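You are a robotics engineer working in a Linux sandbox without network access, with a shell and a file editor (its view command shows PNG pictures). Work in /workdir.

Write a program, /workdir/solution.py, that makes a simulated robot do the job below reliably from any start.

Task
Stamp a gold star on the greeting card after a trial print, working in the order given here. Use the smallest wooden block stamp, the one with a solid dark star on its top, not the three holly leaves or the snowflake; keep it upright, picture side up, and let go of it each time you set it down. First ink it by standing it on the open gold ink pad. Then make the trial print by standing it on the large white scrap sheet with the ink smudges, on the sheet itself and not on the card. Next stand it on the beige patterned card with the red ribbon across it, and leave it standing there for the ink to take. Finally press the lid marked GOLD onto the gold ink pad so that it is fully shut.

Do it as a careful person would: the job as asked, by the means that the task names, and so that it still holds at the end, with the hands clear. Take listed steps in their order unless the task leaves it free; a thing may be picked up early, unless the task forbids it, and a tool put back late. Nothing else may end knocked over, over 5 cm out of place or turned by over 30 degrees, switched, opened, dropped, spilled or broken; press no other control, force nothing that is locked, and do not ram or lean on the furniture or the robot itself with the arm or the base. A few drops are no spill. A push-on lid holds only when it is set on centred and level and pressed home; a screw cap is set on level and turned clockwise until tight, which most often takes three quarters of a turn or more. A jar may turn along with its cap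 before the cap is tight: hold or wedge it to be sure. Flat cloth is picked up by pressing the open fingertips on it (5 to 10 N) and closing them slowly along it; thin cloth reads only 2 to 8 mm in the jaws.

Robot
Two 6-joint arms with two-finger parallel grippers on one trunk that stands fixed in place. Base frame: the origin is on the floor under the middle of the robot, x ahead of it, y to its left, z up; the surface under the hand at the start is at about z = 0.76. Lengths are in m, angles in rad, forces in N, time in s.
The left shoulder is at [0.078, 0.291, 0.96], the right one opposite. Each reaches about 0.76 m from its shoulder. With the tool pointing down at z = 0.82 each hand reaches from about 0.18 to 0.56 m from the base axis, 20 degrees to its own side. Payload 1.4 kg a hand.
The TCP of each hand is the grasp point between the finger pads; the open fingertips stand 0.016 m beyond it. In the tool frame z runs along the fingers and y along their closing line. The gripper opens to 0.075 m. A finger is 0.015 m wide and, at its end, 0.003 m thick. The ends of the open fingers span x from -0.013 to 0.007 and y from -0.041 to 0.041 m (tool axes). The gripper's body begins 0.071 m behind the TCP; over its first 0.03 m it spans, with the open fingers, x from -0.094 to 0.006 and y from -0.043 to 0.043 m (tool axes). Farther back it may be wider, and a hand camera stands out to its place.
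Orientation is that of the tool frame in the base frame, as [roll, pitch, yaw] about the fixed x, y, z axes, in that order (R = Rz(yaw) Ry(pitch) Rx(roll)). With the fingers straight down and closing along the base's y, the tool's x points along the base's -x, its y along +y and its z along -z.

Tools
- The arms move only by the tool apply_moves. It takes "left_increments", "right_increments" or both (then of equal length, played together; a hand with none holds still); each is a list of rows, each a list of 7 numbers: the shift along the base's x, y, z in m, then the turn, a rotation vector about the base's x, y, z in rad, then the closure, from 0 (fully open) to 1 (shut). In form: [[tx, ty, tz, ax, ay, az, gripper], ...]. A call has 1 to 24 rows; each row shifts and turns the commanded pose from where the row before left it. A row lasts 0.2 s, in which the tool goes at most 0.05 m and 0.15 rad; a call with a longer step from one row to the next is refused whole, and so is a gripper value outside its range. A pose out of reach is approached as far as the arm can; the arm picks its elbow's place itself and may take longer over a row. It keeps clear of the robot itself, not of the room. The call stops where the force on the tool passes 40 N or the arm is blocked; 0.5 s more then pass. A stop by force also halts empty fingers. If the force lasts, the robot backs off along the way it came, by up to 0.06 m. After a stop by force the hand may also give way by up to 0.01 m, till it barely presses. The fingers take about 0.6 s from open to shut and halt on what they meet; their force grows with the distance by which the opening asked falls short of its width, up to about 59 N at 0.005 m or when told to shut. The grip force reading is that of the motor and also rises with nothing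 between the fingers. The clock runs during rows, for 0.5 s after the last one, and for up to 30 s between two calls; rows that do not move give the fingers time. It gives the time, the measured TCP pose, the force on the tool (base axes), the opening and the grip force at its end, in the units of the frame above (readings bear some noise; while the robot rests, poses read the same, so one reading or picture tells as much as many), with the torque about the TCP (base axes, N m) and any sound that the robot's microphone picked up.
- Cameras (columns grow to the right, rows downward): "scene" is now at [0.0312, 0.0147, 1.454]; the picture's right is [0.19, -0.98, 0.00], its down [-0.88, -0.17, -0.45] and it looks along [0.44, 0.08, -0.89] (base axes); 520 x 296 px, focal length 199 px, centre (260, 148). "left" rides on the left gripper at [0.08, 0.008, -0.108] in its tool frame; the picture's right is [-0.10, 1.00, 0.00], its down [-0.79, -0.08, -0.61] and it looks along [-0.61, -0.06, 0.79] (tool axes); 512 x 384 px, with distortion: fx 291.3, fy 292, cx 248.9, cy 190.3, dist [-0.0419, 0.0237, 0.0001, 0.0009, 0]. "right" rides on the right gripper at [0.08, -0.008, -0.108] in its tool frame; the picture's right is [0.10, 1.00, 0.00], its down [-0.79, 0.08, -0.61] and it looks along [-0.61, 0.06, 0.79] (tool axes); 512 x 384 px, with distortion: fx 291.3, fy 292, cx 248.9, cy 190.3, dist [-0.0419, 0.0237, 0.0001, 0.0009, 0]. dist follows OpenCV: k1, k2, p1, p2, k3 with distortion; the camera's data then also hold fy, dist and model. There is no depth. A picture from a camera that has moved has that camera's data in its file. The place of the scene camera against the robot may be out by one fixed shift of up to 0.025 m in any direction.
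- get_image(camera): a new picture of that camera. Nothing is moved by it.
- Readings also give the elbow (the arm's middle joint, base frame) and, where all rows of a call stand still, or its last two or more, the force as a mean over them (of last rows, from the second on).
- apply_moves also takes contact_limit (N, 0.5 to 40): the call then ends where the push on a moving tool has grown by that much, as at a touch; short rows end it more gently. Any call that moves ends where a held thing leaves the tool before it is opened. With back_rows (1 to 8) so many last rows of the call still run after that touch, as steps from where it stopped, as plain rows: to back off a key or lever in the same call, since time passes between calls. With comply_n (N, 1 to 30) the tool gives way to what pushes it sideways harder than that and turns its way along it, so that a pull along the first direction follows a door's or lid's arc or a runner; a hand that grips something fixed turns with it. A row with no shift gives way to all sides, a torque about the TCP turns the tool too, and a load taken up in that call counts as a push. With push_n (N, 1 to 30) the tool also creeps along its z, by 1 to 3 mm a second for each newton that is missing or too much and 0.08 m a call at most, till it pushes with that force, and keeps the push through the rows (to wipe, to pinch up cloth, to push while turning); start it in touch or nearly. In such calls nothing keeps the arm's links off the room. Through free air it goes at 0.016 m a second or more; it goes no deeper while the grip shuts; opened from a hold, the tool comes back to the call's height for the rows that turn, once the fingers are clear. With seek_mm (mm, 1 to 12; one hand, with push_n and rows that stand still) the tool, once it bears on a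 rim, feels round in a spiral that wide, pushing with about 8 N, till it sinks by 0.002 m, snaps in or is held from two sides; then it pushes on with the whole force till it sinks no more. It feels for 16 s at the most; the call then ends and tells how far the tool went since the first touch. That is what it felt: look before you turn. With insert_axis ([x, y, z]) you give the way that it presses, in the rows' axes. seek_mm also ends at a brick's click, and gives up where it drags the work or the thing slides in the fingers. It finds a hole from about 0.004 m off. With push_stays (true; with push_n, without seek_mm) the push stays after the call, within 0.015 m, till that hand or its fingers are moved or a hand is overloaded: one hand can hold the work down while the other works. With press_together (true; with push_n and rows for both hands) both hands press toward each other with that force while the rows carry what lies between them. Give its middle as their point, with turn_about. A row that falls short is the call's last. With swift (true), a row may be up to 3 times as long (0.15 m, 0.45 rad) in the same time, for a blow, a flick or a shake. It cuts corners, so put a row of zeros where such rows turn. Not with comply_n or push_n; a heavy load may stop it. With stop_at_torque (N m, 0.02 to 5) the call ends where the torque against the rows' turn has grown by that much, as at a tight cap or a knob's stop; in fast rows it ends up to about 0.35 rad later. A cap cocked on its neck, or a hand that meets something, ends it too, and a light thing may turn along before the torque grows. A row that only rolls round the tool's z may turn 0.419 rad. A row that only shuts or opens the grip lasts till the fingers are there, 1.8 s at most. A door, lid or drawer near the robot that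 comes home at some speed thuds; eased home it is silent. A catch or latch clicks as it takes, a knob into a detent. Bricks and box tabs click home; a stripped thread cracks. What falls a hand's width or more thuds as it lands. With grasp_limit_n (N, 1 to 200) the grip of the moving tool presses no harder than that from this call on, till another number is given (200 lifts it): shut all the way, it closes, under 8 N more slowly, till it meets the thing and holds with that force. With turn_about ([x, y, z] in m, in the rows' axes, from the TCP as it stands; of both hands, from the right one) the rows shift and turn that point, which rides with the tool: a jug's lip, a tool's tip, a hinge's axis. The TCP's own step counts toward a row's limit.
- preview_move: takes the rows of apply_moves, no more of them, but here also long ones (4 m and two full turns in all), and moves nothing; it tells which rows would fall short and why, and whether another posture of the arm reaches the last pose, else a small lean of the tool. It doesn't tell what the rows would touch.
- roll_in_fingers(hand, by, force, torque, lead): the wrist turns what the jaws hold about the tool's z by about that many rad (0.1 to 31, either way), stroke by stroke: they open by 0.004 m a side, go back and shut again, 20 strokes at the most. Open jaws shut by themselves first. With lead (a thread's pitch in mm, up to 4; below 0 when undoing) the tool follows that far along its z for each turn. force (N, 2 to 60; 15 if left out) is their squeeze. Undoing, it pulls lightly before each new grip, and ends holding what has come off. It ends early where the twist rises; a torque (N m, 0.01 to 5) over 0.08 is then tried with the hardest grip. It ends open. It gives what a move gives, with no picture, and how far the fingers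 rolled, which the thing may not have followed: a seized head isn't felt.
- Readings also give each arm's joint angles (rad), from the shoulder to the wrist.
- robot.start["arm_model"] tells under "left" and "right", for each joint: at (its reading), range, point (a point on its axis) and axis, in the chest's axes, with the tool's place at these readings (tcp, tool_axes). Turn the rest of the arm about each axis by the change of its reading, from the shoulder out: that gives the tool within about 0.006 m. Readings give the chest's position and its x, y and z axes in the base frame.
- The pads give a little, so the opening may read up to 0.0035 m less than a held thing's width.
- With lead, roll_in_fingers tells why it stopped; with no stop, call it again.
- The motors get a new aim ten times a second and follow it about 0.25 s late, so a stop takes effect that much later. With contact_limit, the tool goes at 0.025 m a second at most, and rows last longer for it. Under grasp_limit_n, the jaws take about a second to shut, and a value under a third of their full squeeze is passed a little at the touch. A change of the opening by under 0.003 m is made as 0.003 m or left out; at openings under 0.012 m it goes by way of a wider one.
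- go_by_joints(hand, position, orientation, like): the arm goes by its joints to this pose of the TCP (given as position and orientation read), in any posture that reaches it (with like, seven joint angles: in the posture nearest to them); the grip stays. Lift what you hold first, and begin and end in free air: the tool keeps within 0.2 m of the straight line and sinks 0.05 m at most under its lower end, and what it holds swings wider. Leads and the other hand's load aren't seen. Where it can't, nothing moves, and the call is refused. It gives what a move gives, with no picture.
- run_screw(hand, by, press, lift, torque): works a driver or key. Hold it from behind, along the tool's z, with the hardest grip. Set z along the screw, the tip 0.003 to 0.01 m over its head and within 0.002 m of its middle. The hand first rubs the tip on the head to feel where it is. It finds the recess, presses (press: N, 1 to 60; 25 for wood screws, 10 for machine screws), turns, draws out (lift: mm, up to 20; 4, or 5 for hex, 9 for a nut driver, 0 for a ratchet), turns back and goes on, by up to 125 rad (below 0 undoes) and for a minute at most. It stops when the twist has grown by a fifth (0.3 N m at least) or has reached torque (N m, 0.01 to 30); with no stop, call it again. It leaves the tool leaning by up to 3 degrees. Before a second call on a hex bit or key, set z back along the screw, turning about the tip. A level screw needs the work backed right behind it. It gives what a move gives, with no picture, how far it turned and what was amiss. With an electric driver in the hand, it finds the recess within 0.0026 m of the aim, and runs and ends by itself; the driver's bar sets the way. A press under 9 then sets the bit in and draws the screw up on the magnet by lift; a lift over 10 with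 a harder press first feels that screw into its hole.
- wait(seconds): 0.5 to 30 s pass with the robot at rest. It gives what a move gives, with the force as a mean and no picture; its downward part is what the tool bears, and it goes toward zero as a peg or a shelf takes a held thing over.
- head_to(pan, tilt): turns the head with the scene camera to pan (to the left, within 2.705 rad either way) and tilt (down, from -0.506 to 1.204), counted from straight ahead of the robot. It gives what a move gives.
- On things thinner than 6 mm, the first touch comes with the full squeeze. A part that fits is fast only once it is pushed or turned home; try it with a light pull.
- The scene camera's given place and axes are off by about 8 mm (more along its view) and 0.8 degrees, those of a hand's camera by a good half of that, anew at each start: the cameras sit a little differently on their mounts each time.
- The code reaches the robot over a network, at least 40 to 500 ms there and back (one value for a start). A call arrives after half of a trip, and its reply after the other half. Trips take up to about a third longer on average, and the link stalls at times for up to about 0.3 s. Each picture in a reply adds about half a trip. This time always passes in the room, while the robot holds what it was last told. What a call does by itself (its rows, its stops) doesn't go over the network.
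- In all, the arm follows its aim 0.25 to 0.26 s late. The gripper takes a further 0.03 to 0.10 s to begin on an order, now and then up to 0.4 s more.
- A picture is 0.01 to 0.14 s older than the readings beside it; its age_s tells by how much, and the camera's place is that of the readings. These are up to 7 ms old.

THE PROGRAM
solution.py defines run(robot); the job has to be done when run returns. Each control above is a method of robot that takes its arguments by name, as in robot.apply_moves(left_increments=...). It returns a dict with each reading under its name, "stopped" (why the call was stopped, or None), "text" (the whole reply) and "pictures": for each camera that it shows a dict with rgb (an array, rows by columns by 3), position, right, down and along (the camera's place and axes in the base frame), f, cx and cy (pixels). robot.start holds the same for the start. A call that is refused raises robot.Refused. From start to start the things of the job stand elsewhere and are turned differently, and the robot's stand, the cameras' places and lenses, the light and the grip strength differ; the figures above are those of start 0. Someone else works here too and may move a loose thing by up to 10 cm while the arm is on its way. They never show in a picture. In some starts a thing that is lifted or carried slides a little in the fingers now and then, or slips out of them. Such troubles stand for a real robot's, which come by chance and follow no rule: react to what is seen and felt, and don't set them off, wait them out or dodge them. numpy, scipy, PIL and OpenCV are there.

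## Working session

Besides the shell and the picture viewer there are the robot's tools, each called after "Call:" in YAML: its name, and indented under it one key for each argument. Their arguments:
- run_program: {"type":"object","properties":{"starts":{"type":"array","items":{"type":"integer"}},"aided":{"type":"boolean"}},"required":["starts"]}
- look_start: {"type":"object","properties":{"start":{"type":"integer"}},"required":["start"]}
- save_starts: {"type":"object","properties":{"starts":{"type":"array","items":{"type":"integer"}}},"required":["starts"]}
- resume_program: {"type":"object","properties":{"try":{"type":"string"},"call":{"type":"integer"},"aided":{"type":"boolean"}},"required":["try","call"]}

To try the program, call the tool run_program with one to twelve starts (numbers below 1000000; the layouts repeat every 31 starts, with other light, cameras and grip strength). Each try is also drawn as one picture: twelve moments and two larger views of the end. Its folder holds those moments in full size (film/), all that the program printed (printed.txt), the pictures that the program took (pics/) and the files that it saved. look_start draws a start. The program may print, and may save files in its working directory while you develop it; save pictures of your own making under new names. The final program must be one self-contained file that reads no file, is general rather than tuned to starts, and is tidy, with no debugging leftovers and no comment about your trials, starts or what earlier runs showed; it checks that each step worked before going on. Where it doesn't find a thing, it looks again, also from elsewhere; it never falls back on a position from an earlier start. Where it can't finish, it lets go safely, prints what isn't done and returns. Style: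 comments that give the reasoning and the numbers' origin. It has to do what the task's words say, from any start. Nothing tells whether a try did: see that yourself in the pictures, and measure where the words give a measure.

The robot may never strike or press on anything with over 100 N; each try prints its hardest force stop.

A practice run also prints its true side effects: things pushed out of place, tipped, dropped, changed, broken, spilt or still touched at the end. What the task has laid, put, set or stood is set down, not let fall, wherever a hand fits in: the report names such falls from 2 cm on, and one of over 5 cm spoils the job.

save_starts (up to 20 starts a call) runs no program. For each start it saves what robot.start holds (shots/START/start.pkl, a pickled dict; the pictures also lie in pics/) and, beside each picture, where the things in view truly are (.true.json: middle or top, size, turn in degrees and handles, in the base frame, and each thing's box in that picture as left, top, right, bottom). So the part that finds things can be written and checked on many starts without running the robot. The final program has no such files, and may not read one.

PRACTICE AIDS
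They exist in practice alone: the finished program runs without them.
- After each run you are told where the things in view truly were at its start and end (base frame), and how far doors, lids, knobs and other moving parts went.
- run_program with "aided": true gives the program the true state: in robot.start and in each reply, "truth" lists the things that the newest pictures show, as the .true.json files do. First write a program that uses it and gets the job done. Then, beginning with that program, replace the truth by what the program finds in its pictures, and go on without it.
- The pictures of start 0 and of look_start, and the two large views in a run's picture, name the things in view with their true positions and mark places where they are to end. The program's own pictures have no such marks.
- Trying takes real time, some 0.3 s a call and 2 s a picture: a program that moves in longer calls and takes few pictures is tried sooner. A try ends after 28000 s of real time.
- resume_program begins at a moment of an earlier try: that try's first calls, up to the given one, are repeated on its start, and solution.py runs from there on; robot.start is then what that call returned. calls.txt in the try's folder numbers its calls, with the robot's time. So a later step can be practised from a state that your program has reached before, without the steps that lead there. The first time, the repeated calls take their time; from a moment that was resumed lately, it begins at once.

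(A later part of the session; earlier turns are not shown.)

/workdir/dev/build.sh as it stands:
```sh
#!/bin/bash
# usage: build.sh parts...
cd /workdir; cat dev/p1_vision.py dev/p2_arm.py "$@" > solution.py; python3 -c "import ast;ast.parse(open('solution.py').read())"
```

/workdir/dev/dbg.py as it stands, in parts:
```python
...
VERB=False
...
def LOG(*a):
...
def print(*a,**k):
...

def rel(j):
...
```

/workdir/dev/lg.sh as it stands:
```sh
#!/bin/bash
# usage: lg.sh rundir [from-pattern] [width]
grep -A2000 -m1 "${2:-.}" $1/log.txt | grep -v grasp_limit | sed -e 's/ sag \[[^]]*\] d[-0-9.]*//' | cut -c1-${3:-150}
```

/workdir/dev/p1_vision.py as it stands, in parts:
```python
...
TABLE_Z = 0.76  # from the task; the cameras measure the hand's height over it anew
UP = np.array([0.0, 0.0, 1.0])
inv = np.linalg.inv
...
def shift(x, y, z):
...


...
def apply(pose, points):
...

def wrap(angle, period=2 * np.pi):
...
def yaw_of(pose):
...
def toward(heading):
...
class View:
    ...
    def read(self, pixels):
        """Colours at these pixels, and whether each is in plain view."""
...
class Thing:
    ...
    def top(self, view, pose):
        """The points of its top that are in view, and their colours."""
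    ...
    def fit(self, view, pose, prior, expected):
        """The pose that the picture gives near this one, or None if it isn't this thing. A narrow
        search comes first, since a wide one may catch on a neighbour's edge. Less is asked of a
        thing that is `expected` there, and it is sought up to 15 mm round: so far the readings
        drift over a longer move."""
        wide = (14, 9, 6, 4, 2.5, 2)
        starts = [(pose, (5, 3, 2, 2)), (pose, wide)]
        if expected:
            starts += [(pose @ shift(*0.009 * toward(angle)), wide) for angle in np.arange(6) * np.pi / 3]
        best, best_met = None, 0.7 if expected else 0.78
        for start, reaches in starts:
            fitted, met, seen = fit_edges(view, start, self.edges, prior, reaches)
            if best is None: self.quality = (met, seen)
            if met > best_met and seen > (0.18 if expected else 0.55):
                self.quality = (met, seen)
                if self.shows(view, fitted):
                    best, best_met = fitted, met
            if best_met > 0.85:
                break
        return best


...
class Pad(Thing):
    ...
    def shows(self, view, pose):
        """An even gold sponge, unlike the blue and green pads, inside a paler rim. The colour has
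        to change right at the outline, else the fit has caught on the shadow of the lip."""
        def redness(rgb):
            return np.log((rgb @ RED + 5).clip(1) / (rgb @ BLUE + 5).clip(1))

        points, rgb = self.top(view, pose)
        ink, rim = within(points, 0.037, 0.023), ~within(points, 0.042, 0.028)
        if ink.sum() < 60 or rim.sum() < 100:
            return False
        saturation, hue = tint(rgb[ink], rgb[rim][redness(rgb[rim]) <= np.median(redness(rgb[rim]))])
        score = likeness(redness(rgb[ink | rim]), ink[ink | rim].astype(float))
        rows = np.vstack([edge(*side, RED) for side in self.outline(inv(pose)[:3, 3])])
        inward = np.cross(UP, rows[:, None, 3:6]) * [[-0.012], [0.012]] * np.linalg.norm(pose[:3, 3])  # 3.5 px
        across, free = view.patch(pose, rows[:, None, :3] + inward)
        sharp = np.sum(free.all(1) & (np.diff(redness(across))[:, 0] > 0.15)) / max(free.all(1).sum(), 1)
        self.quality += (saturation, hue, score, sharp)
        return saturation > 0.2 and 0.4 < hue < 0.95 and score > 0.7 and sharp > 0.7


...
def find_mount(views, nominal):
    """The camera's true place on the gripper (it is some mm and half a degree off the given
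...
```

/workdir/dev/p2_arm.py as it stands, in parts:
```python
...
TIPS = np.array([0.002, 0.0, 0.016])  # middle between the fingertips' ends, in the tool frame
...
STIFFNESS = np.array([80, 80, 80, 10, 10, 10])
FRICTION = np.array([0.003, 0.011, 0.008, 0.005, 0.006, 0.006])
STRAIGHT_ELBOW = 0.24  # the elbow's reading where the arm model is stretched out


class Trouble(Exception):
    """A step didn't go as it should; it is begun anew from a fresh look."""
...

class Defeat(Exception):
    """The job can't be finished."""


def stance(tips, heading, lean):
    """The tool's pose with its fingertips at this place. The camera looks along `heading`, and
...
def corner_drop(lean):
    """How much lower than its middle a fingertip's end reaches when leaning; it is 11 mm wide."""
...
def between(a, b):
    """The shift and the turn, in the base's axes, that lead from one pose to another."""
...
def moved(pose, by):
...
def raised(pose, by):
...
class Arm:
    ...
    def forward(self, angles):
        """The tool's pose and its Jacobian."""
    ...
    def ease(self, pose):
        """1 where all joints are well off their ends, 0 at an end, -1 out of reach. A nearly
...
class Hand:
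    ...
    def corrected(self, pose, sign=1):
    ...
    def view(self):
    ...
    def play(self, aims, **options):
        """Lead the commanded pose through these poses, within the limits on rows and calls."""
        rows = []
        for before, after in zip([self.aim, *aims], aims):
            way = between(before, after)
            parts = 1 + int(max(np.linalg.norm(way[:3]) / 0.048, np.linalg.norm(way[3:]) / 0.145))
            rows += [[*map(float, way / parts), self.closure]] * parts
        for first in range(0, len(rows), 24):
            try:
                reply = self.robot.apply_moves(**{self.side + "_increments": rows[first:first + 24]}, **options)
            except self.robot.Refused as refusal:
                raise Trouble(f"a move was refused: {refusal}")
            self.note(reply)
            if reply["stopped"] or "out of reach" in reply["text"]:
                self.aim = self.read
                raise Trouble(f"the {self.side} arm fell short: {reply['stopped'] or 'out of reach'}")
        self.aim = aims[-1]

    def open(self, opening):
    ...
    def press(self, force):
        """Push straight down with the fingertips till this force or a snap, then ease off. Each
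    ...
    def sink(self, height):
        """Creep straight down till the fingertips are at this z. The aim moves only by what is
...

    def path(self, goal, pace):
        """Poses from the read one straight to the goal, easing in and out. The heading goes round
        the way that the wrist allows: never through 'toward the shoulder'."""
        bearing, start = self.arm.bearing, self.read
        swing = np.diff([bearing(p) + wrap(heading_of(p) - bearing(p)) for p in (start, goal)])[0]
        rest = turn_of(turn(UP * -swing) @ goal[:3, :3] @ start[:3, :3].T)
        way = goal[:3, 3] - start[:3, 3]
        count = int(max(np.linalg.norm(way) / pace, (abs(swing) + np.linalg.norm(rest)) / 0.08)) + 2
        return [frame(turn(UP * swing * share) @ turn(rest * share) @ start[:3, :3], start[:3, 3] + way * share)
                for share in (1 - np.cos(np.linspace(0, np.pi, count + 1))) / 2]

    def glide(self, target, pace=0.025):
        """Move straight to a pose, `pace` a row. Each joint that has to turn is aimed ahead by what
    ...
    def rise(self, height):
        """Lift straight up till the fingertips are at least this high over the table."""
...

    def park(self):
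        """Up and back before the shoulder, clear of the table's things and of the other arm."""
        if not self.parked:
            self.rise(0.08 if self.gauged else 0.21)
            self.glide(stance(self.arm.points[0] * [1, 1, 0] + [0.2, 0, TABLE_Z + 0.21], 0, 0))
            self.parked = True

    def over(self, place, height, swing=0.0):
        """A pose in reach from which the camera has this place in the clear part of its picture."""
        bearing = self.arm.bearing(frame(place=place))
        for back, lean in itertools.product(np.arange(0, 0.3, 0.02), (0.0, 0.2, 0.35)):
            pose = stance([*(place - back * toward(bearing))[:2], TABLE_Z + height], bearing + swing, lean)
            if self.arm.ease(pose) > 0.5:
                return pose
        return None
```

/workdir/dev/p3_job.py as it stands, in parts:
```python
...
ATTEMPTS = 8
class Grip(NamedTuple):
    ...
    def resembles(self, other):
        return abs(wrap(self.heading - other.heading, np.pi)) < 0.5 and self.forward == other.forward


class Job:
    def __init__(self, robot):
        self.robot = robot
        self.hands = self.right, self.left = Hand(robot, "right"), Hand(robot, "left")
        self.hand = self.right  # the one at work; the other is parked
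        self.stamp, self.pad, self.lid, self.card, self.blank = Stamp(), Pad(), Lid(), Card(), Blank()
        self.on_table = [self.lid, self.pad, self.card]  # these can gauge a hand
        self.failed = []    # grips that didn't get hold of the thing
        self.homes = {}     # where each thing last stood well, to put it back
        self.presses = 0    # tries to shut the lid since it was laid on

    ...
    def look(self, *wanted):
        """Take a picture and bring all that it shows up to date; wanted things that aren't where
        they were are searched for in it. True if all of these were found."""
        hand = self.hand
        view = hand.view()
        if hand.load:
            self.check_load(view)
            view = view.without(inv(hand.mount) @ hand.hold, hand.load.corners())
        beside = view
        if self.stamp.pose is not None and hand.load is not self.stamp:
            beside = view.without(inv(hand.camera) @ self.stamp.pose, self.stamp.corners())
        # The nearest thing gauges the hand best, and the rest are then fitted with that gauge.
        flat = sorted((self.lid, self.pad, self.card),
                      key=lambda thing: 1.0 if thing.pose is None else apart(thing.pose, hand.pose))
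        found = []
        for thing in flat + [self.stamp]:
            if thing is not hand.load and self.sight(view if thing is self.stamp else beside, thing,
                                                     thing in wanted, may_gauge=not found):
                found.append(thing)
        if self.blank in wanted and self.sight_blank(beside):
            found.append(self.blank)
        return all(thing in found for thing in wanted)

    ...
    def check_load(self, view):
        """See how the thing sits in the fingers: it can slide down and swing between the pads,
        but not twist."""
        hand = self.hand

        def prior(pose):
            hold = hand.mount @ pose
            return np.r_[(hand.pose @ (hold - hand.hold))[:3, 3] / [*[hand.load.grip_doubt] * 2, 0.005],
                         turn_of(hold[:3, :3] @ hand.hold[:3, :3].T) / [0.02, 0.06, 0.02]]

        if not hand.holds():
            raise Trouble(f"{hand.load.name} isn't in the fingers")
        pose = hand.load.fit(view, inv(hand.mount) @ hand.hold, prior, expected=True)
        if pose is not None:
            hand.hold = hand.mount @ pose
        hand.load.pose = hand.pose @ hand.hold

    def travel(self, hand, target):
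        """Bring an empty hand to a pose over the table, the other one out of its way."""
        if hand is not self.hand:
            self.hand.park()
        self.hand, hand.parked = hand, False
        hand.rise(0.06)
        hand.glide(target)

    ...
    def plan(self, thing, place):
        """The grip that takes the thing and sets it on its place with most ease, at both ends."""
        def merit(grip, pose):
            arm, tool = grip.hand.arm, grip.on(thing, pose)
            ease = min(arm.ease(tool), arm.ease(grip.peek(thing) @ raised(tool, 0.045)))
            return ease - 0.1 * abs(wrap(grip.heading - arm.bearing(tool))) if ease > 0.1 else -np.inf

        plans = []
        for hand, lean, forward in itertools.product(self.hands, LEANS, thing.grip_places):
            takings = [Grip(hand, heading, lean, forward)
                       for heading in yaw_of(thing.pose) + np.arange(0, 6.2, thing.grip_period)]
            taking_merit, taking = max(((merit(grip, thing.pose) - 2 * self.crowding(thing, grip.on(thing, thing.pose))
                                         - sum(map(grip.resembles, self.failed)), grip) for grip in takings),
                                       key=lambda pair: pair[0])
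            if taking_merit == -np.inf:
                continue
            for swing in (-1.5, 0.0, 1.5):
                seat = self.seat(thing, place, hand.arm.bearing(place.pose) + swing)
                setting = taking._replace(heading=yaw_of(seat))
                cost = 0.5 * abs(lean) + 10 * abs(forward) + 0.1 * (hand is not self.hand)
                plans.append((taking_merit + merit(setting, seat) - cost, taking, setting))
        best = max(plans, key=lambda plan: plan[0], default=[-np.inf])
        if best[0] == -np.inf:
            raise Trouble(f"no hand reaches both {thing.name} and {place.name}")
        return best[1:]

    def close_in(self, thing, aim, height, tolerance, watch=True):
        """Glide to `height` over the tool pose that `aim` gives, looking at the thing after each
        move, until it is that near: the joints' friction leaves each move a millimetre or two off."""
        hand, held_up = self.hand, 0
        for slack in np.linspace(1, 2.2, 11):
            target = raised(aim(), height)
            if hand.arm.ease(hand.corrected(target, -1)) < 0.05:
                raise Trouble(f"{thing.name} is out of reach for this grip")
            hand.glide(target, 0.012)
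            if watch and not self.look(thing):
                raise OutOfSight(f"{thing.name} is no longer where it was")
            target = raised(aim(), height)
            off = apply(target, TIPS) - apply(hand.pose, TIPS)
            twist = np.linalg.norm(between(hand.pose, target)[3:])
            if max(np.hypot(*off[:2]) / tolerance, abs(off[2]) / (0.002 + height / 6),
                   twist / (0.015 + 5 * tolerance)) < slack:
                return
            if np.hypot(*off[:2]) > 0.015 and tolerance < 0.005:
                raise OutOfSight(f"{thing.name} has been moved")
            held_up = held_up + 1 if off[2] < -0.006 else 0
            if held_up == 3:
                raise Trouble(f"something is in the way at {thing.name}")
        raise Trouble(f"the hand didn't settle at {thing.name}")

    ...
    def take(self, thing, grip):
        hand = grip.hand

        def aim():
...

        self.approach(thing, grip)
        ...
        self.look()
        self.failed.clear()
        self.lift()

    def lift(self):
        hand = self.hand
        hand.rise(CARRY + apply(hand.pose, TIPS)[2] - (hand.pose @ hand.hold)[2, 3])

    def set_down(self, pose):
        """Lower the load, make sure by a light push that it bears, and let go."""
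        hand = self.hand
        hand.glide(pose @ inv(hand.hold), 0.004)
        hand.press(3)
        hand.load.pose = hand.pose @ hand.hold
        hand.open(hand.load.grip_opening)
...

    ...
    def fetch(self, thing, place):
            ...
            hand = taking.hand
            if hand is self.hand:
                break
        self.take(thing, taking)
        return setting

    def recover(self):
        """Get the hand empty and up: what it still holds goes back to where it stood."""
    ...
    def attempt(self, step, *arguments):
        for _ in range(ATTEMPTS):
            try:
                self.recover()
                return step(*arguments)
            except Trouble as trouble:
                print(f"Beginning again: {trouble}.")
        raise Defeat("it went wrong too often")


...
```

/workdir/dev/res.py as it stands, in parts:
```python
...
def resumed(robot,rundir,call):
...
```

View /workdir/start0/pics/000_scene.png

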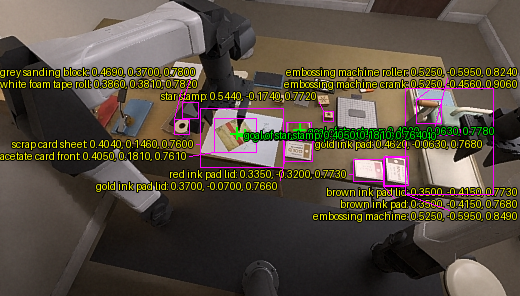

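```bash
cd /workdir; ls shots shots/0 shots/0/pics; python3 - <<'E'
import pickle,json,glob,numpy as np
L=pickle.load(open('dev/layouts.pkl','rb'))
print(type(L), list(L.keys())[:5] if isinstance(L,dict) else len(L))
x=L[0]
print(x if not isinstance(x,dict) else {k:(v.get('centre'),v.get('size')) for k,v in x.items()})
E
cat runs/026_start5/printed.txt | head; dev/lg.sh runs/026_start5 | head -30
```

```text
shots:
0
1
10
11
12
13
14
15
16
17
18
19
2
20
21
22
23
24
25
26
27
28
29
3
30
4
5
6
7
8
9

shots/0:
pics
start.pkl

shots/0/pics:
000_left.json
000_left.png
000_left.true.json
000_right.json
000_right.png
000_right.true.json
000_scene.json
000_scene.png
000_scene.true.json
<class 'dict'> [0, 1, 2, 3, 4]
{'star stamp': ([0.544, -0.174, 0.772], [0.032, 0.032, 0.024]), 'gold ink pad': ([0.462, -0.063, 0.768], [0.096, 0.068, 0.016]), 'scrap card sheet': ([0.404, 0.146, 0.76], [0.279, 0.216, 0.0]), 'acetate card front': ([0.405, 0.181, 0.761], [0.118, 0.122, 0.001]), 'brown ink pad lid': ([0.35, -0.415, 0.773], [0.096, 0.068, 0.012]), 'brown ink pad': ([0.35, -0.415, 0.768], [0.096, 0.068, 0.016]), 'embossing machine crank': ([0.525, -0.456, 0.906], None), 'embossing machine roller': ([0.525, -0.595, 0.824], None), 'embossing machine': ([0.525, -0.595, 0.849], [0.23, 0.43, 0.177]), 'red ink pad lid': ([0.335, -0.32, 0.773], [0.096, 0.068, 0.012]), 'red ink pad': ([0.335, -0.32, 0.768], [0.096, 0.068, 0.016]), 'navy eraser block': ([0.357, 0.37, 0.77], [0.028, 0.028, 0.012]), 'white foam tape roll': ([0.386, 0.381, 0.782], [0.062, 0.062, 0.012]), 'gold ink pad lid': ([0.37, -0.07, 0.766], [0.096, 0.068, 0.012]), 'gold border sticker': ([0.547, 0.184, 0.761], [0.062, 0.005, 0.0]), 'grey sanding block': ([0.469, 0.37, 0.78], [0.07, 0.055, 0.009])}
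Beginning again: the right arm fell short: out of reach.
Beginning again: the right arm fell short: out of reach.
Beginning again: the right arm fell short: out of reach.
Beginning again: the right arm fell short: out of reach.
Beginning again: the right arm fell short: out of reach.
Beginning again: the right arm fell short: out of reach.
Beginning again: the right arm fell short: out of reach.
Beginning again: the right arm fell short: out of reach.
Giving up, as it went wrong too often. Not done: stamp the card, shut the ink pad, see that the stamp is still on the card.
DONE recover
DONE recover
 #7 r tips [ 341.3 -122.   190.9] h33 MISS Lid [316.1 -13.1 0.0 y90.9 t0.0] q[1.0, 1.0, 0.77, 0.69] Pad [441.7 -40.8 -7.2 y68.0 t1.9] q[0.99, 1.0, 0.6
 #8 r tips [ 341.3 -122.   190.9] h33 OK Pad [441.3 -41.5 -7.7 y67.9 t1.7] q[0.99, 1.0, 0.61, 0.64, 0.96, 1.0] 
 #10 r tips [334.7 -96.8 111. ] h36 MISS Card None q[0.54, 0.59] 
 #11 r tips [334.7 -96.8 111. ] h36 OK Stamp [335.8 -95.3 -0.4 y-76.3 t0.1] q[0.99, 0.64] 
PLAN the star stamp -> the gold ink pad: right lean 0.15 take 14 set 34 fwd 0.000
 #15 r tips [335.8 -94.6  58.3] h14 OK Stamp [338.3 -96.2 -0.0 y-76.5 t0.0] q[0.96, 0.59] 
  closed in 0.050 off [ 2.5 -1.6  1.5]
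 #17 r tips [337.7 -96.   31.1] h14 OK Stamp [338.3 -96.7 0.0 y-76.5 t0.0] q[0.98, 0.51] 
  closed in 0.022 off [ 0.7 -0.6  0.7]
  closed in 0.000 off [0.6 0.4 1.9]
 #20 r tips [337.9 -97.1   7.7] h13 OK  load [338.4 -96.9 0.3 y-77.1 t0.9] hold [ 2.6  0.  23.6] q[0.84, 0.62]
 #23 r tips [443.  -39.7  48. ] h34 OK Pad [442.4 -43.5 0.0 y67.6 t0.0] q[0.94, 0.7, 0.59, 0.63, 0.93, 1.0] load [443.4 -39.5 40.0 y-56.6 t1.4] hold [
  closed in 0.030 off [-0.8 -4.   4.3]
 #25 r tips [443.3 -43.3  38.5] h35 OK Pad [441.9 -46.6 0.0 y67.6 t0.0] q[1.0, 0.66, 0.59, 0.62, 0.94, 1.0] load [443.5 -43.0 32.0 y-56.3 t0.9] hold [
  closed in 0.014 off [-1.6 -3.5 -2.2]
DONE set_down
   #31 t=63.0 {'seconds': 2} [443.9 -45.7 853.1] [0.9, 1.5, -0.9] 0.0484 []
 #32 r tips [443.6 -46.3  77.5] h34 OK Stamp [442.3 -46.8 15.6 y-56.5 t0.0] q[0.98, 0.62] 
 #33 r tips [443.6 -46.4  77.6] h34 OK Pad [441.7 -46.8 0.0 y67.7 t0.0] q[1.0, 0.88, 0.56, 0.61, 0.9, 1.0] 
STAMP ON the gold ink pad True rel [0.1 -0.5 15.6 y-124.2 t0.0]
DONE recover
 #35 r tips [ 340.1 -120.2  190.3] h33 MISS Card None q[0.15, 0.66] 
 #36 r tips [ 340.1 -120.2  190.6] h33 MISS Card None q[0.19, 0.65] 
 #38 r tips [ 463.8 -137.9  189.1] h22 MISS Card None q[0.37, 0.48] 
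 #39 r tips [ 463.8 -137.9  188.7] h22 MISS Card None q[0.25, 0.54] 
 #41 r tips [360.9  78.4 188.8] h52 OK Card [347.7 243.0 -0.0 y43.8 t0.0] q[0.95, 1.0, 0.9] 
 #42 r tips [360.9  78.4 189.2] h52 OK Card [347.8 242.9 0.0 y43.7 t0.0] q[0.95, 1.0, 0.9] 
 #44 r tips [262.5  81.6 178.7] h62 OK Blank [278.7 114.4 0.0 y0.0 t0.0] q[] 
```

```bash
cd /workdir; cp -r dev dev_bak_026 && python3 - <<'E'
import re
def sub(f,a,b,n=1):
    s=open(f).read(); assert s.count(a)==n,(f,a,s.count(a)); open(f,'w').write(s.replace(a,b))
A='dev/p2_arm.py';J='dev/p3_job.py';V='dev/p1_vision.py'
# --- parking
sub(A,'''    def park(self):
        """Up and back before the shoulder, clear of the table's things and of the other arm."""
        if not self.parked:
            self.rise(0.08 if self.gauged else 0.21)
            self.glide(stance(self.arm.points[0] * [1, 1, 0] + [0.2, 0, TABLE_Z + 0.21], 0, 0))
            self.parked = True
''','''    def swing_to(self, angle):
        """Go to 0.2 m from the shoulder, high over all things, this far outward of straight ahead."""
        shoulder = self.arm.points[0] * [1, 1, 0]
        heading = angle * np.sign(shoulder[1])
        self.glide(stance(shoulder + 0.2 * toward(heading) + (TABLE_Z + HIGH) * UP, heading, 0))

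    def park(self):
        """Out to its own side, where the other arm can reach across without meeting it."""
        if not self.parked:
            self.rise(0.08)
            self.swing_to(0.0)
            self.swing_to(0.9)
            self.parked = True

    def unpark(self):
        if self.parked:
            self.swing_to(0.0)
            self.parked = False
''')
sub(A,'''STRAIGHT_ELBOW = 0.24  # the elbow's reading where the arm model is stretched out
''','''STRAIGHT_ELBOW = 0.24  # the elbow's reading where the arm model is stretched out
HIGH = 0.21            # over the table; its tallest thing, the embossing machine, is 0.18 high
''')
sub(A,"            if self.arm.ease(pose) > 0.5:","            if self.arm.ease(self.corrected(pose, -1)) > 0.5:")
sub(A,'''class Defeat(Exception):''','''class OutOfReach(Trouble):
    """An arm can't get to a pose, or is held up on the way."""


class Defeat(Exception):''')
sub(A,'''raise Trouble(f"the {self.side} arm fell short''','''raise OutOfReach(f"the {self.side} arm fell short''')
sub(A,'''    def path(self, goal, pace):''','''    def land(self):
        """Creep on down till the load bears, which shows in that the hand no longer follows its
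        aim, and ease off. The last 6 mm of aim press with 2 to 5 N."""
        for _ in range(8):
            height = self.read[2, 3]
            self.play([raised(self.aim, -by) for by in np.linspace(0.0015, 0.006, 4)])
            if height - self.read[2, 3] < 0.002:
                self.play([self.read])
                return
        raise Trouble(f"nothing is under {self.load.name}")

    def path(self, goal, pace):''')
sub(J,'''        self.hand, hand.parked = hand, False
        hand.rise(0.06)
''','''        self.hand = hand
        hand.unpark()
        hand.rise(0.06)
''')
sub(J,'''            if pose is not None:
                self.travel(hand, pose)
                unknown = [other for other in (*self.on_table, self.stamp) if other.pose is None]
                if unknown:
                    self.look(*unknown)
                if self.look(thing):
                    return
''','''            if pose is None:
                continue
            try:
                self.travel(hand, pose)
            except OutOfReach:
                continue
            unknown = [other for other in (*self.on_table, self.stamp) if other.pose is None]
            if unknown:
                self.look(*unknown)
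            if self.look(thing):
                return
''')
sub(J,'''            hand.park()
            mount = find_mount([first, hand.view()], hand.mount)
            hand.mount = hand.mount if mount is None else mount
''','''            hand.rise(HIGH)
            hand.swing_to(0.0)
            mount = find_mount([first, hand.view()], hand.mount)
            hand.mount = hand.mount if mount is None else mount
        self.left.park()
''')
sub(J,'''        """Lower the load, make sure by a light push that it bears, and let go."""
        hand = self.hand
        hand.glide(pose @ inv(hand.hold), 0.004)
        hand.press(3)
''','''        hand = self.hand
        hand.glide(pose @ inv(hand.hold), 0.004)
        hand.land()
''')
sub(J,'''            if hand is self.hand:
                break
        self.take''','''            if hand is self.hand and hand.gauged:
                break
        self.take''')
sub(J,'''raise Trouble(f"{thing.name} is out of reach for this grip")''','''raise OutOfReach(f"{thing.name} is out of reach for this grip")''')
sub(J,'''raise Trouble(f"something is in the way at {thing.name}")''','''raise OutOfReach(f"something is in the way at {thing.name}")''')
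sub(J,'''        self.failed.clear()
        self.lift()''','''        self.failed.pop()
        self.lift()''')
sub(J,'''        self.failed = []    # grips that didn't get hold of the thing
''','''        self.grip = None    # the one last planned
        self.failed = []    # grips that went wrong in this step
''')
sub(J,'''        return best[1:]
''','''        self.grip = best[1]
        return best[1:]
''')
sub(J,'''        return abs(wrap(self.heading - other.heading, np.pi)) < 0.5 and self.forward == other.forward''',
'''        return (self.hand is other.hand and self.forward == other.forward
                and abs(wrap(self.heading - other.heading, np.pi)) < 0.5)''')
sub(J,'''        for _ in range(ATTEMPTS):
            try:
                self.recover()
                return step(*arguments)
            except Trouble as trouble:
                print(f"Beginning again: {trouble}.")
''','''        self.failed.clear()
        for _ in range(ATTEMPTS):
            self.grip = None
            try:
                self.recover()
                return step(*arguments)
            except Trouble as trouble:
                print(f"Beginning again: {trouble}.")
                self.hand.gauged = False  # a wrong gauge may be the cause
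                if isinstance(trouble, OutOfReach) and self.grip:
                    self.failed.append(self.grip)
''')
# --- vision
sub(V,'''            if met > best_met and seen > (0.18 if expected else 0.55):''','''            if met > best_met + 0.08 * (best is not None) and seen > (0.18 if expected else 0.55):''')
sub(V,'''        self.quality += (saturation, hue, score, sharp)
''','''        even = np.divide(*np.percentile(redness(rgb[ink]) - np.median(redness(rgb[rim])), [8, 50]))
        even2 = np.divide(*np.percentile(redness(rgb[ink]), [8, 50]))
        self.quality += (saturation, hue, score, sharp, even, even2)
''')
E
dev/build.sh dev/p3_job.py dev/dbg.py; grep -n "MISS\|Pad" runs/026_start24/log.txt | cut -c1-170 | head -20; ls /tmp/*.py 2>/dev/null
```

```text
3: #7 r tips [ 339.9 -121.7  194. ] h33 sag [-3.1 -0.9] d-4.9 MISS Lid [417.4 -69.4 -0.0 y93.3 t0.0] q[1.0, 1.0, 0.72, 0.68] Pad [505.5 -64.0 -3.1 y96.1 t1.4] q[0.84, 0.9
4: #8 r tips [ 339.9 -121.8  194. ] h33 sag [-3.3 -0.7] d-4.9 OK Pad [507.9 -65.4 -4.6 y95.8 t1.5] q[0.87, 0.98, 0.54, 0.66, 0.94, 1.0] 
5: #10 r tips [ 340.3 -118.6  191.7] h33 sag [-3.4 -0.7] d-4.9 MISS Card None q[0.4, 0.45] Stamp None q[0.0] 
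6: #11 r tips [ 340.3 -118.7  191.8] h33 sag [-3.5 -0.6] d-5.0 MISS Stamp None q[0.0] 
7: #13 r tips [ 460.4 -140.1  197.6] h22 sag [-2.8  0.9] d-12.5 MISS Card None q[0.21, 0.47] Stamp [588.1 -171.1 -0.8 y-66.6 t0.2] q[0.99, 0.61] 
17: #26 r tips [498.3 -76.4  43.9] h27 sag [-2.9  1. ] d-12.9 OK Pad [508.9 -71.1 8.9 y95.5 t2.4] q[0.87, 0.68, 0.56, 0.63, 0.91, 1.0] load [498.9 -76.1 35.8 y-63.3 t0.7]
18: #28 r tips [510.8 -71.   31.7] h27 sag [-6.2 -4.1] d12.2 OK Pad [496.9 -76.2 0.0 y96.6 t0.0] q[0.87, 0.81, 0.61, 0.64, 0.86, 0.93] load [510.0 -70.5 48.0 y-63.1 t0.2]
19: #30 r tips [499.9 -75.6  41.1] h27 sag [-7.8 -4.7] d19.8 OK Pad [497.5 -79.3 0.0 y96.6 t0.0] q[0.73, 0.82, 0.61, 0.64, 0.86, 0.88] load [500.4 -74.9 40.4 y-63.0 t0.2]
21: #32 r tips [494.6 -80.9  37.4] h27 sag [-8.  -5.1] d18.3 OK Pad [497.9 -79.2 0.0 y97.2 t0.0] q[0.84, 0.78, 0.61, 0.64, 0.86, 0.94] load [495.2 -80.6 27.6 y-62.9 t0.8]
25: #39 r tips [493.3 -80.4  77.5] h27 sag [-8.  -5.1] d18.3 MISS Stamp [495.4 -80.8 12.9 y-62.9 t0.3] q[0.0] 
26: #41 r tips [495.  -80.5 112.5] h27 sag [-8.  -5.1] d18.3 MISS Card None q[0.16, 0.77] 
27: #42 r tips [495.  -80.5 112.5] h27 sag [-8.  -5.1] d18.3 MISS Stamp [495.4 -80.8 12.9 y-62.9 t0.3] q[0.69, 0.19] 
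28: #44 r tips [496.5 -80.2 183.8] h27 sag [-8.  -5.1] d18.3 MISS Card None q[0.13, 0.96] 
29: #45 r tips [496.5 -80.2 183.8] h27 sag [-8.  -5.1] d18.3 MISS Stamp [495.4 -80.8 12.9 y-62.9 t0.3] q[0.75, 0.11] 
30: #47 r tips [493.4 -80.3 144. ] h78 sag [-8.  -5.1] d18.3 MISS Card None q[0.1, 0.86] 
31: #48 r tips [493.4 -80.3 144. ] h78 sag [-8.  -5.1] d18.3 MISS Stamp [495.4 -80.8 12.9 y-62.9 t0.3] q[0.78, 0.15] 
32: #51 r tips [493.4 -82.  141.1] h-25 sag [-8.  -5.1] d18.3 MISS Card None q[0.17, 0.61] 
33: #52 r tips [493.4 -82.  141.1] h-25 sag [-8.  -5.1] d18.3 MISS Stamp [495.4 -80.8 12.9 y-62.9 t0.3] q[0.72, 0.13] 
34: #54 r tips [ 339.5 -120.4  188.3] h32 sag [-8.  -5.1] d18.3 MISS Card None q[0.17, 0.5] 
36: #56 r tips [ 339.5 -120.4  188.3] h32 sag [-8.  -5.1] d18.3 OK Pad [522.6 -72.7 0.3 y97.2 t0.2] q[0.94, 0.31, 0.54, 0.66, 0.96, 1.0] 
/tmp/a.py
/tmp/b.py
/tmp/body.py
/tmp/c.py
/tmp/d.py
/tmp/e.py
/tmp/f.py
/tmp/g.py
/tmp/t.py
/tmp/t1.py
/tmp/t2.py
/tmp/t3.py
```

```bash
cd /workdir; export OMP_NUM_THREADS=1; python3 dev/t_rp.py "'pad' in st['wanted'] and n<34" runs/026_start24 | cut -c1-210; (python3 dev/t_rp.py "'pad' in st['wanted']" runs/026_start8 runs/026_start9 runs/026_start5 > /tmp/o1.txt &  python3 dev/t_rp.py "'pad' in st['wanted']" runs/026_start15 runs/026_start22 > /tmp/o2.txt; wait); cat /tmp/o1.txt /tmp/o2.txt | python3 -c "
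import sys,re
for l in sys.stdin:
    m=re.search(r'pad (\S.*?\]|None) was (\S.*?\]|None) (\[[^\]]*\])',l)
    print(' '.join(l.split()[:5]), m.group(1) if m else '', '' if not m or m.group(1)==m.group(2) else 'WAS '+m.group(2), m.group(3) if m else l)
"
```

```text
026_start24 7 False -> False lid [417.4 -69.4 -0.0 y93.3 t0.0] was [417.4 -69.4 -0.0 y93.3 t0.0] [1.   1.   0.72 0.68] pad [505.5 -64.0 -3.1 y96.1 t1.4] was [505.5 -64.0 -3.1 y96.1 t1.4] [0.84 0.99 0.55 0.66 0.
026_start24 8 True -> True pad [507.9 -65.4 -4.6 y95.8 t1.5] was [507.9 -65.4 -4.6 y95.8 t1.5] [0.87 0.98 0.54 0.66 0.94 1.   0.84 0.88]  0.2s
026_start24 26 True -> True pad [508.9 -71.1 8.9 y95.5 t2.4] was [508.9 -71.1 8.9 y95.5 t2.4] [0.87 0.68 0.56 0.63 0.91 1.   0.83 0.87] hold [ 4.92 -0.15 23.65] [0.94 0.61] 0.8s
026_start24 28 True -> True pad [506.6 -71.0 0.0 y95.0 t0.0] was [496.9 -76.2 0.0 y96.6 t0.0] [0.8  0.8  0.62 0.64 0.93 1.   0.87 0.89] hold [ 4.95 -0.14 23.7 ] [0.95 0.57] 1.8s
026_start24 30 True -> True pad [497.4 -79.3 0.0 y96.6 t0.0] was [497.5 -79.3 0.0 y96.6 t0.0] [0.72 0.82 0.61 0.64 0.86 0.87 0.43 0.47] hold [ 4.99 -0.13 23.76] [0.96 0.55] 1.1s
026_start24 32 True -> True pad [497.8 -79.2 0.0 y97.1 t0.0] was [497.9 -79.2 0.0 y97.2 t0.0] [0.83 0.78 0.61 0.64 0.86 0.94 0.44 0.48] hold [ 5.02 -0.12 23.81] [0.96 0.48] 0.8s
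026_start8 7 False -> False [524.7 -70.9 -3.8 y90.7 t0.3]  [0.82 0.81 0.57 0.67 0.94 1.   0.83 0.89]
026_start8 8 True -> True [523.8 -72.4 -3.0 y90.6 t0.2] WAS [523.4 -72.5 -2.5 y90.5 t0.4] [0.81 0.8  0.57 0.67 0.94 1.   0.84 0.89]
026_start8 26 True -> True [521.0 -61.5 0.0 y91.2 t0.0]  [0.93 0.72 0.56 0.67 0.93 1.   0.82 0.89]
026_start8 45 True -> True [519.4 -61.5 0.0 y91.4 t0.0]  [0.86 0.78 0.62 0.65 0.92 1.   0.86 0.88]
026_start8 47 True -> True [519.2 -62.2 0.0 y91.3 t0.0]  [0.85 0.78 0.62 0.65 0.91 1.   0.83 0.86]
026_start8 55 True -> True [520.2 -61.6 0.0 y91.5 t0.0]  [0.98 0.77 0.57 0.68 0.91 1.   0.78 0.87]
026_start8 127 False -> False [520.3 -64.6 0.5 y94.4 t0.5]  [0.62 1.  ]
026_start8 129 False -> False [520.3 -64.6 0.5 y94.4 t0.5]  [0.31 0.83]
026_start8 131 True -> True [521.2 -66.1 0.0 y94.4 t0.0]  [0.85 1.   0.45 0.62 0.89 1.   0.7  0.78]
026_start8 140 True -> True [520.3 -61.5 0.0 y91.2 t0.0]  [0.91 0.78 0.57 0.66 0.93 1.   0.82 0.89]
026_start8 154 True -> True [518.2 -64.2 -1.3 y90.5 t0.2]  [1.   0.32 0.65 0.66 0.89 1.   0.85 0.87]
026_start8 156 True -> True [516.6 -61.6 -1.3 y90.8 t0.2]  [1.   0.3  0.71 0.64 0.87 1.   0.79 0.82]
026_start9 7 False -> False [426.2 -122.5 -4.1 y87.0 t0.6]  [0.9  0.99 0.55 0.63 0.94 1.   0.83 0.86]
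026_start9 8 True -> True [426.4 -124.6 -2.9 y86.7 t0.9]  [0.89 0.99 0.55 0.64 0.94 1.   0.83 0.86]
026_start9 25 True -> True [427.7 -118.0 0.0 y87.1 t0.0]  [1.   0.65 0.56 0.64 0.93 1.   0.77 0.79]
026_start9 27 True -> True [428.0 -117.7 0.2 y87.3 t0.2]  [1.   0.6  0.54 0.63 0.92 1.   0.78 0.8 ]
026_start9 35 True -> True [428.0 -119.6 0.0 y87.2 t0.0]  [0.96 0.9  0.52 0.63 0.9  1.   0.77 0.8 ]
026_start9 99 False -> False [434.4 -126.4 -1.2 y88.5 t1.2]  [0.11 0.58]
026_start9 101 False -> False [434.4 -126.4 -1.2 y88.5 t1.2]  [0.17 0.46]
026_start9 103 True -> True [433.2 -122.8 0.0 y88.4 t0.0]  [0.85 1.   0.45 0.62 0.88 1.   0.66 0.76]
026_start9 108 True -> True [428.6 -121.1 0.0 y87.5 t0.0]  [0.99 0.99 0.57 0.64 0.94 1.   0.83 0.85]
026_start9 122 True -> True [427.3 -123.7 -0.6 y87.0 t0.3]  [1.   0.21 0.54 0.62 0.95 1.   0.89 0.9 ]
026_start9 124 True -> True [426.4 -121.3 -0.9 y87.3 t0.3]  [1.   0.19 0.54 0.62 0.95 1.   0.89 0.9 ]
026_start5 7 False -> False [441.7 -40.8 -7.2 y68.0 t1.9]  [0.99 1.   0.62 0.64 0.96 1.   0.85 0.87]
026_start5 8 True -> True [441.3 -41.5 -7.7 y67.9 t1.7]  [0.99 1.   0.61 0.64 0.96 1.   0.85 0.87]
026_start5 23 True -> True [442.4 -43.5 0.0 y67.6 t0.0]  [0.94 0.7  0.59 0.63 0.93 1.   0.88 0.88]
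026_start5 25 True -> True [441.9 -46.6 0.0 y67.6 t0.0]  [1.   0.66 0.59 0.62 0.94 1.   0.88 0.88]
026_start5 33 True -> True [441.7 -46.8 0.0 y67.7 t0.0]  [1.   0.88 0.56 0.61 0.9  1.   0.84 0.85]
026_start15 7 False -> False None  [0.36 0.71]
026_start15 8 False -> False None  [0.38 0.7 ]
026_start15 10 False -> False [563.0 -75.0 -6.0 y174.5 t1.6]  [0.91 1.   0.59 0.65 0.94 1.   0.86 0.89]
026_start15 11 True -> True [562.5 -75.0 -5.8 y174.5 t1.5]  [0.9  1.   0.58 0.65 0.94 1.   0.86 0.89]
026_start15 29 True -> True [555.8 -67.6 0.0 y174.7 t0.0]  [1.   0.74 0.58 0.64 0.9  1.   0.83 0.86]
026_start15 31 True -> True [555.5 -67.7 0.0 y174.6 t0.0]  [1.   0.72 0.62 0.64 0.92 1.   0.86 0.88]
026_start15 33 True -> True [556.0 -69.8 0.0 y174.4 t0.0]  [0.99 0.7  0.61 0.64 0.91 1.   0.8  0.83]
026_start15 41 True -> True [556.0 -70.6 -0.3 y174.3 t0.1]  [1.   0.59 0.59 0.64 0.88 1.   0.79 0.89]
026_start15 115 False -> False [556.6 -70.4 0.0 y174.1 t0.0]  [0.3  0.84]
026_start15 117 False -> False [556.6 -70.4 0.0 y174.1 t0.0]  [0.17 1.  ]
026_start15 119 True -> True [549.9 -101.0 0.0 y-4.4 t0.0]  [0.89 1.   0.46 0.61 0.89 1.   0.83 0.83]
026_start15 128 True -> True [558.5 -70.3 0.0 y174.7 t0.0]  [0.95 0.94 0.61 0.66 0.93 1.   0.81 0.87]
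026_start15 142 True -> True [557.9 -68.6 3.8 y173.9 t0.9]  [1.   0.34 0.63 0.64 0.91 1.   0.88 0.9 ]
026_start15 144 True -> True [557.2 -66.5 3.9 y174.2 t1.0]  [1.   0.32 0.62 0.65 0.89 1.   0.86 0.89]
026_start22 7 False -> False [560.6 -52.6 -5.3 y42.2 t2.3]  [0.98 0.96 0.59 0.64 0.95 1.   0.86 0.88]
026_start22 8 True -> True [560.5 -53.6 -5.0 y42.1 t2.3]  [0.98 0.96 0.58 0.64 0.95 1.   0.86 0.88]
026_start22 25 True -> True [554.9 -56.5 0.0 y41.5 t0.0]  [1.   0.78 0.6  0.64 0.94 1.   0.85 0.87]
026_start22 27 True -> True [555.3 -57.1 0.0 y41.4 t0.0]  [1.   0.76 0.6  0.65 0.92 1.   0.8  0.83]
026_start22 35 True -> True [555.3 -58.7 -0.3 y41.2 t0.2]  [1.   0.62 0.58 0.64 0.92 1.   0.86 0.89]
026_start22 107 False -> False [552.4 -65.1 0.0 y40.6 t0.0]  [0.12 1.  ]
026_start22 109 True -> True [552.1 -68.7 -1.1 y40.3 t0.7]  [0.7  1.   0.29 0.56 0.7  0.76 0.45 0.73]
026_start22 118 True -> True [553.1 -56.6 0.0 y41.6 t0.0]  [0.93 0.96 0.61 0.63 0.94 1.   0.87 0.88]
026_start22 134 True -> True [555.6 -59.0 0.4 y40.9 t0.4]  [1.   0.36 0.67 0.63 0.93 1.   0.85 0.86]
026_start22 136 True -> True [555.7 -59.1 0.3 y41.1 t0.3]  [1.   0.29 0.64 0.65 0.89 1.   0.81 0.81]
```

```bash
cd /workdir; python3 - <<'E'
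def sub(f,a,b,n=1):
    s=open(f).read(); assert s.count(a)==n,(f,a,s.count(a)); open(f,'w').write(s.replace(a,b))
V='dev/p1_vision.py'
sub(V,'''        even = np.divide(*np.percentile(redness(rgb[ink]) - np.median(redness(rgb[rim])), [8, 50]))
        even2 = np.divide(*np.percentile(redness(rgb[ink]), [8, 50]))
        self.quality += (saturation, hue, score, sharp, even, even2)
        return saturation > 0.2 and 0.4 < hue < 0.95 and score > 0.7 and sharp > 0.7
''','''        palest, middling = np.percentile(redness(rgb[ink]), [8, 50])  # a fit too wide takes in white
        self.quality += (saturation, hue, score, sharp, palest / middling)
        return saturation > 0.2 and 0.4 < hue < 0.95 and score > 0.7 and sharp > 0.7 and palest > 0.6 * middling
''')
E
for s in 22 15 8; do echo == $s; dev/lg.sh runs/026_start$s "DONE lay_lid" 170 | head -40; done
```

```text
== 22
DONE lay_lid
 #142 r tips [555.8 -59.4  18.8] h41 OK Lid [555.8 -58.8 9.3 y41.2 t0.6] q[0.97, 0.94, 0.65, 0.65] 
        TRUE lid-pad [0. 0.] dyaw 0 tilt 0 z [0.769, 0.781] pad [0.553, -0.061] -140.0
 #144 r tips [556.  -57.6  15.3] h41 OK Lid [555.4 -57.6 9.3 y41.3 t0.6] q[0.96, 0.9, 0.65, 0.65] 
        TRUE lid-pad [0. 0.] dyaw 0 tilt 0 z [0.769, 0.781] pad [0.553, -0.061] -140.0
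  closed in 0.009 off [-1.5  1.  -1.8]
DONE pinch_lid
DONE slide_lid
 #150 r tips [555.9 -57.7  55.9] h41 OK Lid [555.1 -58.0 10.2 y41.3 t0.5] q[1.0, 1.0, 0.75, 0.67] 
        TRUE lid-pad [0. 0.] dyaw 0 tilt 0 z [0.769, 0.781] pad [0.554, -0.062] -140.0
 #153 r tips [556.6 -58.1  66.8] h26 OK Lid [553.2 -57.9 9.2 y41.6 t0.6] q[1.0, 0.97, 0.76, 0.69] 
        TRUE lid-pad [0. 0.] dyaw 0 tilt 0 z [0.769, 0.781] pad [0.554, -0.062] -140.0
  closed in 0.040 off [-3.3  0.2 -3.7]
 #155 r tips [552.8 -58.8  36.7] h26 OK Lid [553.8 -57.1 9.5 y41.6 t0.6] q[1.0, 0.82, 0.77, 0.69] 
        TRUE lid-pad [0. 0.] dyaw 0 tilt 0 z [0.769, 0.781] pad [0.554, -0.062] -140.0
  closed in 0.016 off [1.1 1.7 2.7]
  sunk to 24.2 of 23.4
   #159 t=331.6 {} [550.2 -60.9 798.2] [0.9, 1.3, 5.7] 0.0 ['heard: snap']
DONE press_lid
DONE recover
 #165 r tips [399.6 122.2 110.5] h51 OK Card [453.1 188.9 0.0 y44.3 t0.0] q[1.0, 0.87, 0.83] 
 #166 r tips [399.6 122.2 110.6] h51 OK Stamp [454.3 189.1 1.0 y73.2 t0.0] q[0.99, 0.47] 
 #167 r tips [399.6 122.2 110.7] h51 OK Card [453.3 188.6 0.0 y44.3 t0.0] q[1.0, 0.84, 0.85] 
STAMP ON the card True rel [1.0 -0.4 1.0 y29.0 t0.0]
PRINT Done: the stamp stands on the card and the ink pad is shut.
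DONE recover
== 15
DONE lay_lid
 #150 r tips [556.6 -65.7  21.9] h-6 OK Lid [557.3 -65.6 14.2 y-5.9 t1.0] q[1.0, 0.93, 0.6, 0.65] 
        TRUE lid-pad [-0.3  3. ] dyaw 0 tilt 2 z [0.769, 0.783] pad [0.557, -0.08] -3.0
 #152 r tips [556.8 -66.7  19.2] h-6 OK Lid [557.5 -66.7 14.0 y-6.1 t1.0] q[0.99, 0.9, 0.57, 0.64] 
        TRUE lid-pad [-0.3  3. ] dyaw 0 tilt 2 z [0.769, 0.783] pad [0.557, -0.08] -3.0
  closed in 0.009 off [ 0.6 -1.3 -1. ]
DONE pinch_lid
DONE slide_lid
 #159 r tips [559.5 -69.3  56.8] h-6 OK Lid [559.2 -66.8 14.3 y-6.3 t1.6] q[1.0, 1.0, 0.71, 0.66] 
        TRUE lid-pad [0. 0.] dyaw 0 tilt 0 z [0.769, 0.781] pad [0.557, -0.077] -3.0
 #162 r tips [560.6 -66.5  71.3] h25 OK Lid [560.0 -66.5 9.8 y-6.1 t0.6] q[1.0, 0.94, 0.77, 0.69] 
        TRUE lid-pad [0. 0.] dyaw 0 tilt 0 z [0.769, 0.781] pad [0.557, -0.077] -3.0
  closed in 0.040 off [-0.8 -0.  -7.9]
 #164 r tips [556.  -67.8  29.1] h25 OK Lid [558.8 -66.7 9.9 y-6.0 t0.6] q[1.0, 0.66, 0.77, 0.68] 
        TRUE lid-pad [0. 0.] dyaw 0 tilt 0 z [0.769, 0.781] pad [0.557, -0.077] -3.0
 #166 r tips [559.4 -66.1  38. ] h25 OK Lid [559.2 -65.9 11.4 y-6.2 t0.6] q[1.0, 0.71, 0.77, 0.69] 
        TRUE lid-pad [0. 0.] dyaw 0 tilt 0 z [0.769, 0.781] pad [0.557, -0.077] -3.0
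  closed in 0.016 off [-0.4  0.2  3. ]
   #169 t=353.4 {} [559.6 -65.6 806.2] [1.4, 1.1, 1.2] 0.0 ['heard: snap']
  sunk to 25.6 of 25.0
DONE press_lid
DONE recover
 #176 r tips [405.  110.9 109.8] h50 OK Card [450.8 197.1 0.0 y40.0 t0.0] q[1.0, 0.83, 0.73] 
 #177 r tips [405.  110.8 110.2] h50 OK Stamp [452.3 196.7 1.0 y-21.0 t0.0] q[0.99, 0.53] 
 #178 r tips [405.  110.8 110.4] h50 OK Card [450.9 196.5 0.0 y40.0 t0.0] q[1.0, 0.81, 0.86] 
STAMP ON the card True rel [1.1 -0.9 1.0 y-61.0 t0.0]
PRINT Done: the stamp stands on the card and the ink pad is shut.
DONE recover
== 8
DONE lay_lid
 #162 r tips [516.6 -62.3  13.6] h91 OK Lid [516.6 -61.6 8.3 y91.3 t0.6] q[0.95, 0.89, 0.69, 0.66] 
        TRUE lid-pad [0. 0.] dyaw 0 tilt 0 z [0.769, 0.781] pad [0.519, -0.061] 93.0
 #164 r tips [514.4 -61.   11.4] h91 OK Lid [516.4 -61.4 8.5 y91.2 t0.5] q[0.97, 0.87, 0.7, 0.65] 
        TRUE lid-pad [0. 0.] dyaw 0 tilt 0 z [0.769, 0.781] pad [0.519, -0.061] 93.0
  closed in 0.009 off [ 0.6 -0.5  1.3]
DONE pinch_lid
DONE slide_lid
 #170 r tips [516.1 -60.7  59.5] h91 OK Lid [514.9 -61.9 8.8 y91.0 t0.5] q[0.99, 1.0, 0.73, 0.67] 
        TRUE lid-pad [-1.  0.] dyaw 0 tilt 0 z [0.769, 0.781] pad [0.517, -0.061] 93.0
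 #173 r tips [516.5 -61.9  63.8] h28 OK Lid [516.5 -63.2 7.2 y90.8 t0.4] q[0.95, 0.94, 0.76, 0.67] 
        TRUE lid-pad [-0.5 -0.9] dyaw 0 tilt 0 z [0.769, 0.781] pad [0.517, -0.061] 93.0
  closed in 0.040 off [ 0.1 -1.3 -3.5]
 #175 r tips [516.  -62.1  37.1] h28 OK Lid [515.8 -63.8 7.6 y90.7 t0.7] q[0.96, 0.89, 0.75, 0.67] 
        TRUE lid-pad [-0.5 -0.9] dyaw 0 tilt 0 z [0.769, 0.781] pad [0.517, -0.061] 93.0
  closed in 0.016 off [-0.1 -1.7 -0.4]
  sunk to 21.4 of 20.7
   #178 t=324.8 {} [516.2 -61.7 796.7] [4.9, 1.8, 5.4] 0.0 ['heard: snap']
DONE press_lid
DONE recover
 #184 r tips [399.4 108.4 115.1] h50 OK Card [454.5 179.0 0.0 y40.8 t0.0] q[1.0, 0.89, 0.86] 
 #185 r tips [399.4 108.4 115.4] h50 OK Stamp [454.6 180.3 1.0 y-22.1 t0.0] q[0.99, 0.49] 
 #186 r tips [399.4 108.3 115.5] h50 OK Card [454.7 178.6 0.0 y40.9 t0.0] q[1.0, 0.86, 0.85] 
STAMP ON the card True rel [1.1 1.3 1.0 y-62.9 t0.0]
PRINT Done: the stamp stands on the card and the ink pad is shut.
DONE recover
```

```bash
cd /workdir; sed -n 165,172p runs/026_start15/calls.txt | cut -c1-220; cat > dev/x3.py <<'E'

RUN,CALL,MODE='runs/026_start15',166,'ctl'
def run(robot):
    global VERB
    j=resumed(robot,RUN,CALL);h=j.hand;lid=j.lid;VERB=True
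    def tr(tag):
        j.robot.get_image(camera='right');LOG('#%d'%j.robot.n,tag,rel(j))
    lean=np.arccos(-h.pose[2,2]);top=apply(lid.pose,[0,0,lid.height+corner_drop(lean)])
    d=np.zeros(3)
    if MODE=='ctl':
        h.sink(top[2])
    else:
        d=toward(yaw_of(lid.pose)+np.pi/4)
        h.glide(shift(*(top-0.008*d+0.008*UP-apply(h.pose,TIPS)))@h.pose,0.004)
        h.sink(top[2]+0.004)
        LOG('tips-top',(apply(h.pose,TIPS)-top)*1000)
        # slanting touchdown
        h.play([shift(*(d*k*0.001-UP*k*0.0003))@h.aim for k in range(1,25)])
        LOG('tips-top',(apply(h.pose,TIPS)-top)*1000)
    tr('touch snap=%s'%h.heard_snap)
    pose,jac=h.arm.forward(h.angles);a0=h.angles.copy();r0=h.aim
    f=-UP+0.25*d
    bend=jac.T@np.r_[f,np.cross(pose[:3,:3]@TIPS,f)]/STIFFNESS
    def at(f): return moved(r0,between(pose,h.arm.forward(a0+bend*f)[0]))
    f=0
    for f in range(0,22,2):
        if h.heard_snap: break
        h.play([at(f+k/4) for k in range(1,9)])
    LOG('snap by',f)
    h.play([at(x) for x in np.linspace(f,0,8)])
    h.rise(0.07);tr('up');print('snap by',f,rel(j))
E
dev/build.sh dev/p3_job.py dev/dbg.py dev/res.py dev/x3.py
```

```text
165 345.6 s apply_moves
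166 345.9 s get_image
167 349.7 s apply_moves
168 351.9 s apply_moves
169 353.4 s apply_moves
170 359.0 s apply_moves
171 360.6 s apply_moves
172 362.4 s apply_moves
```

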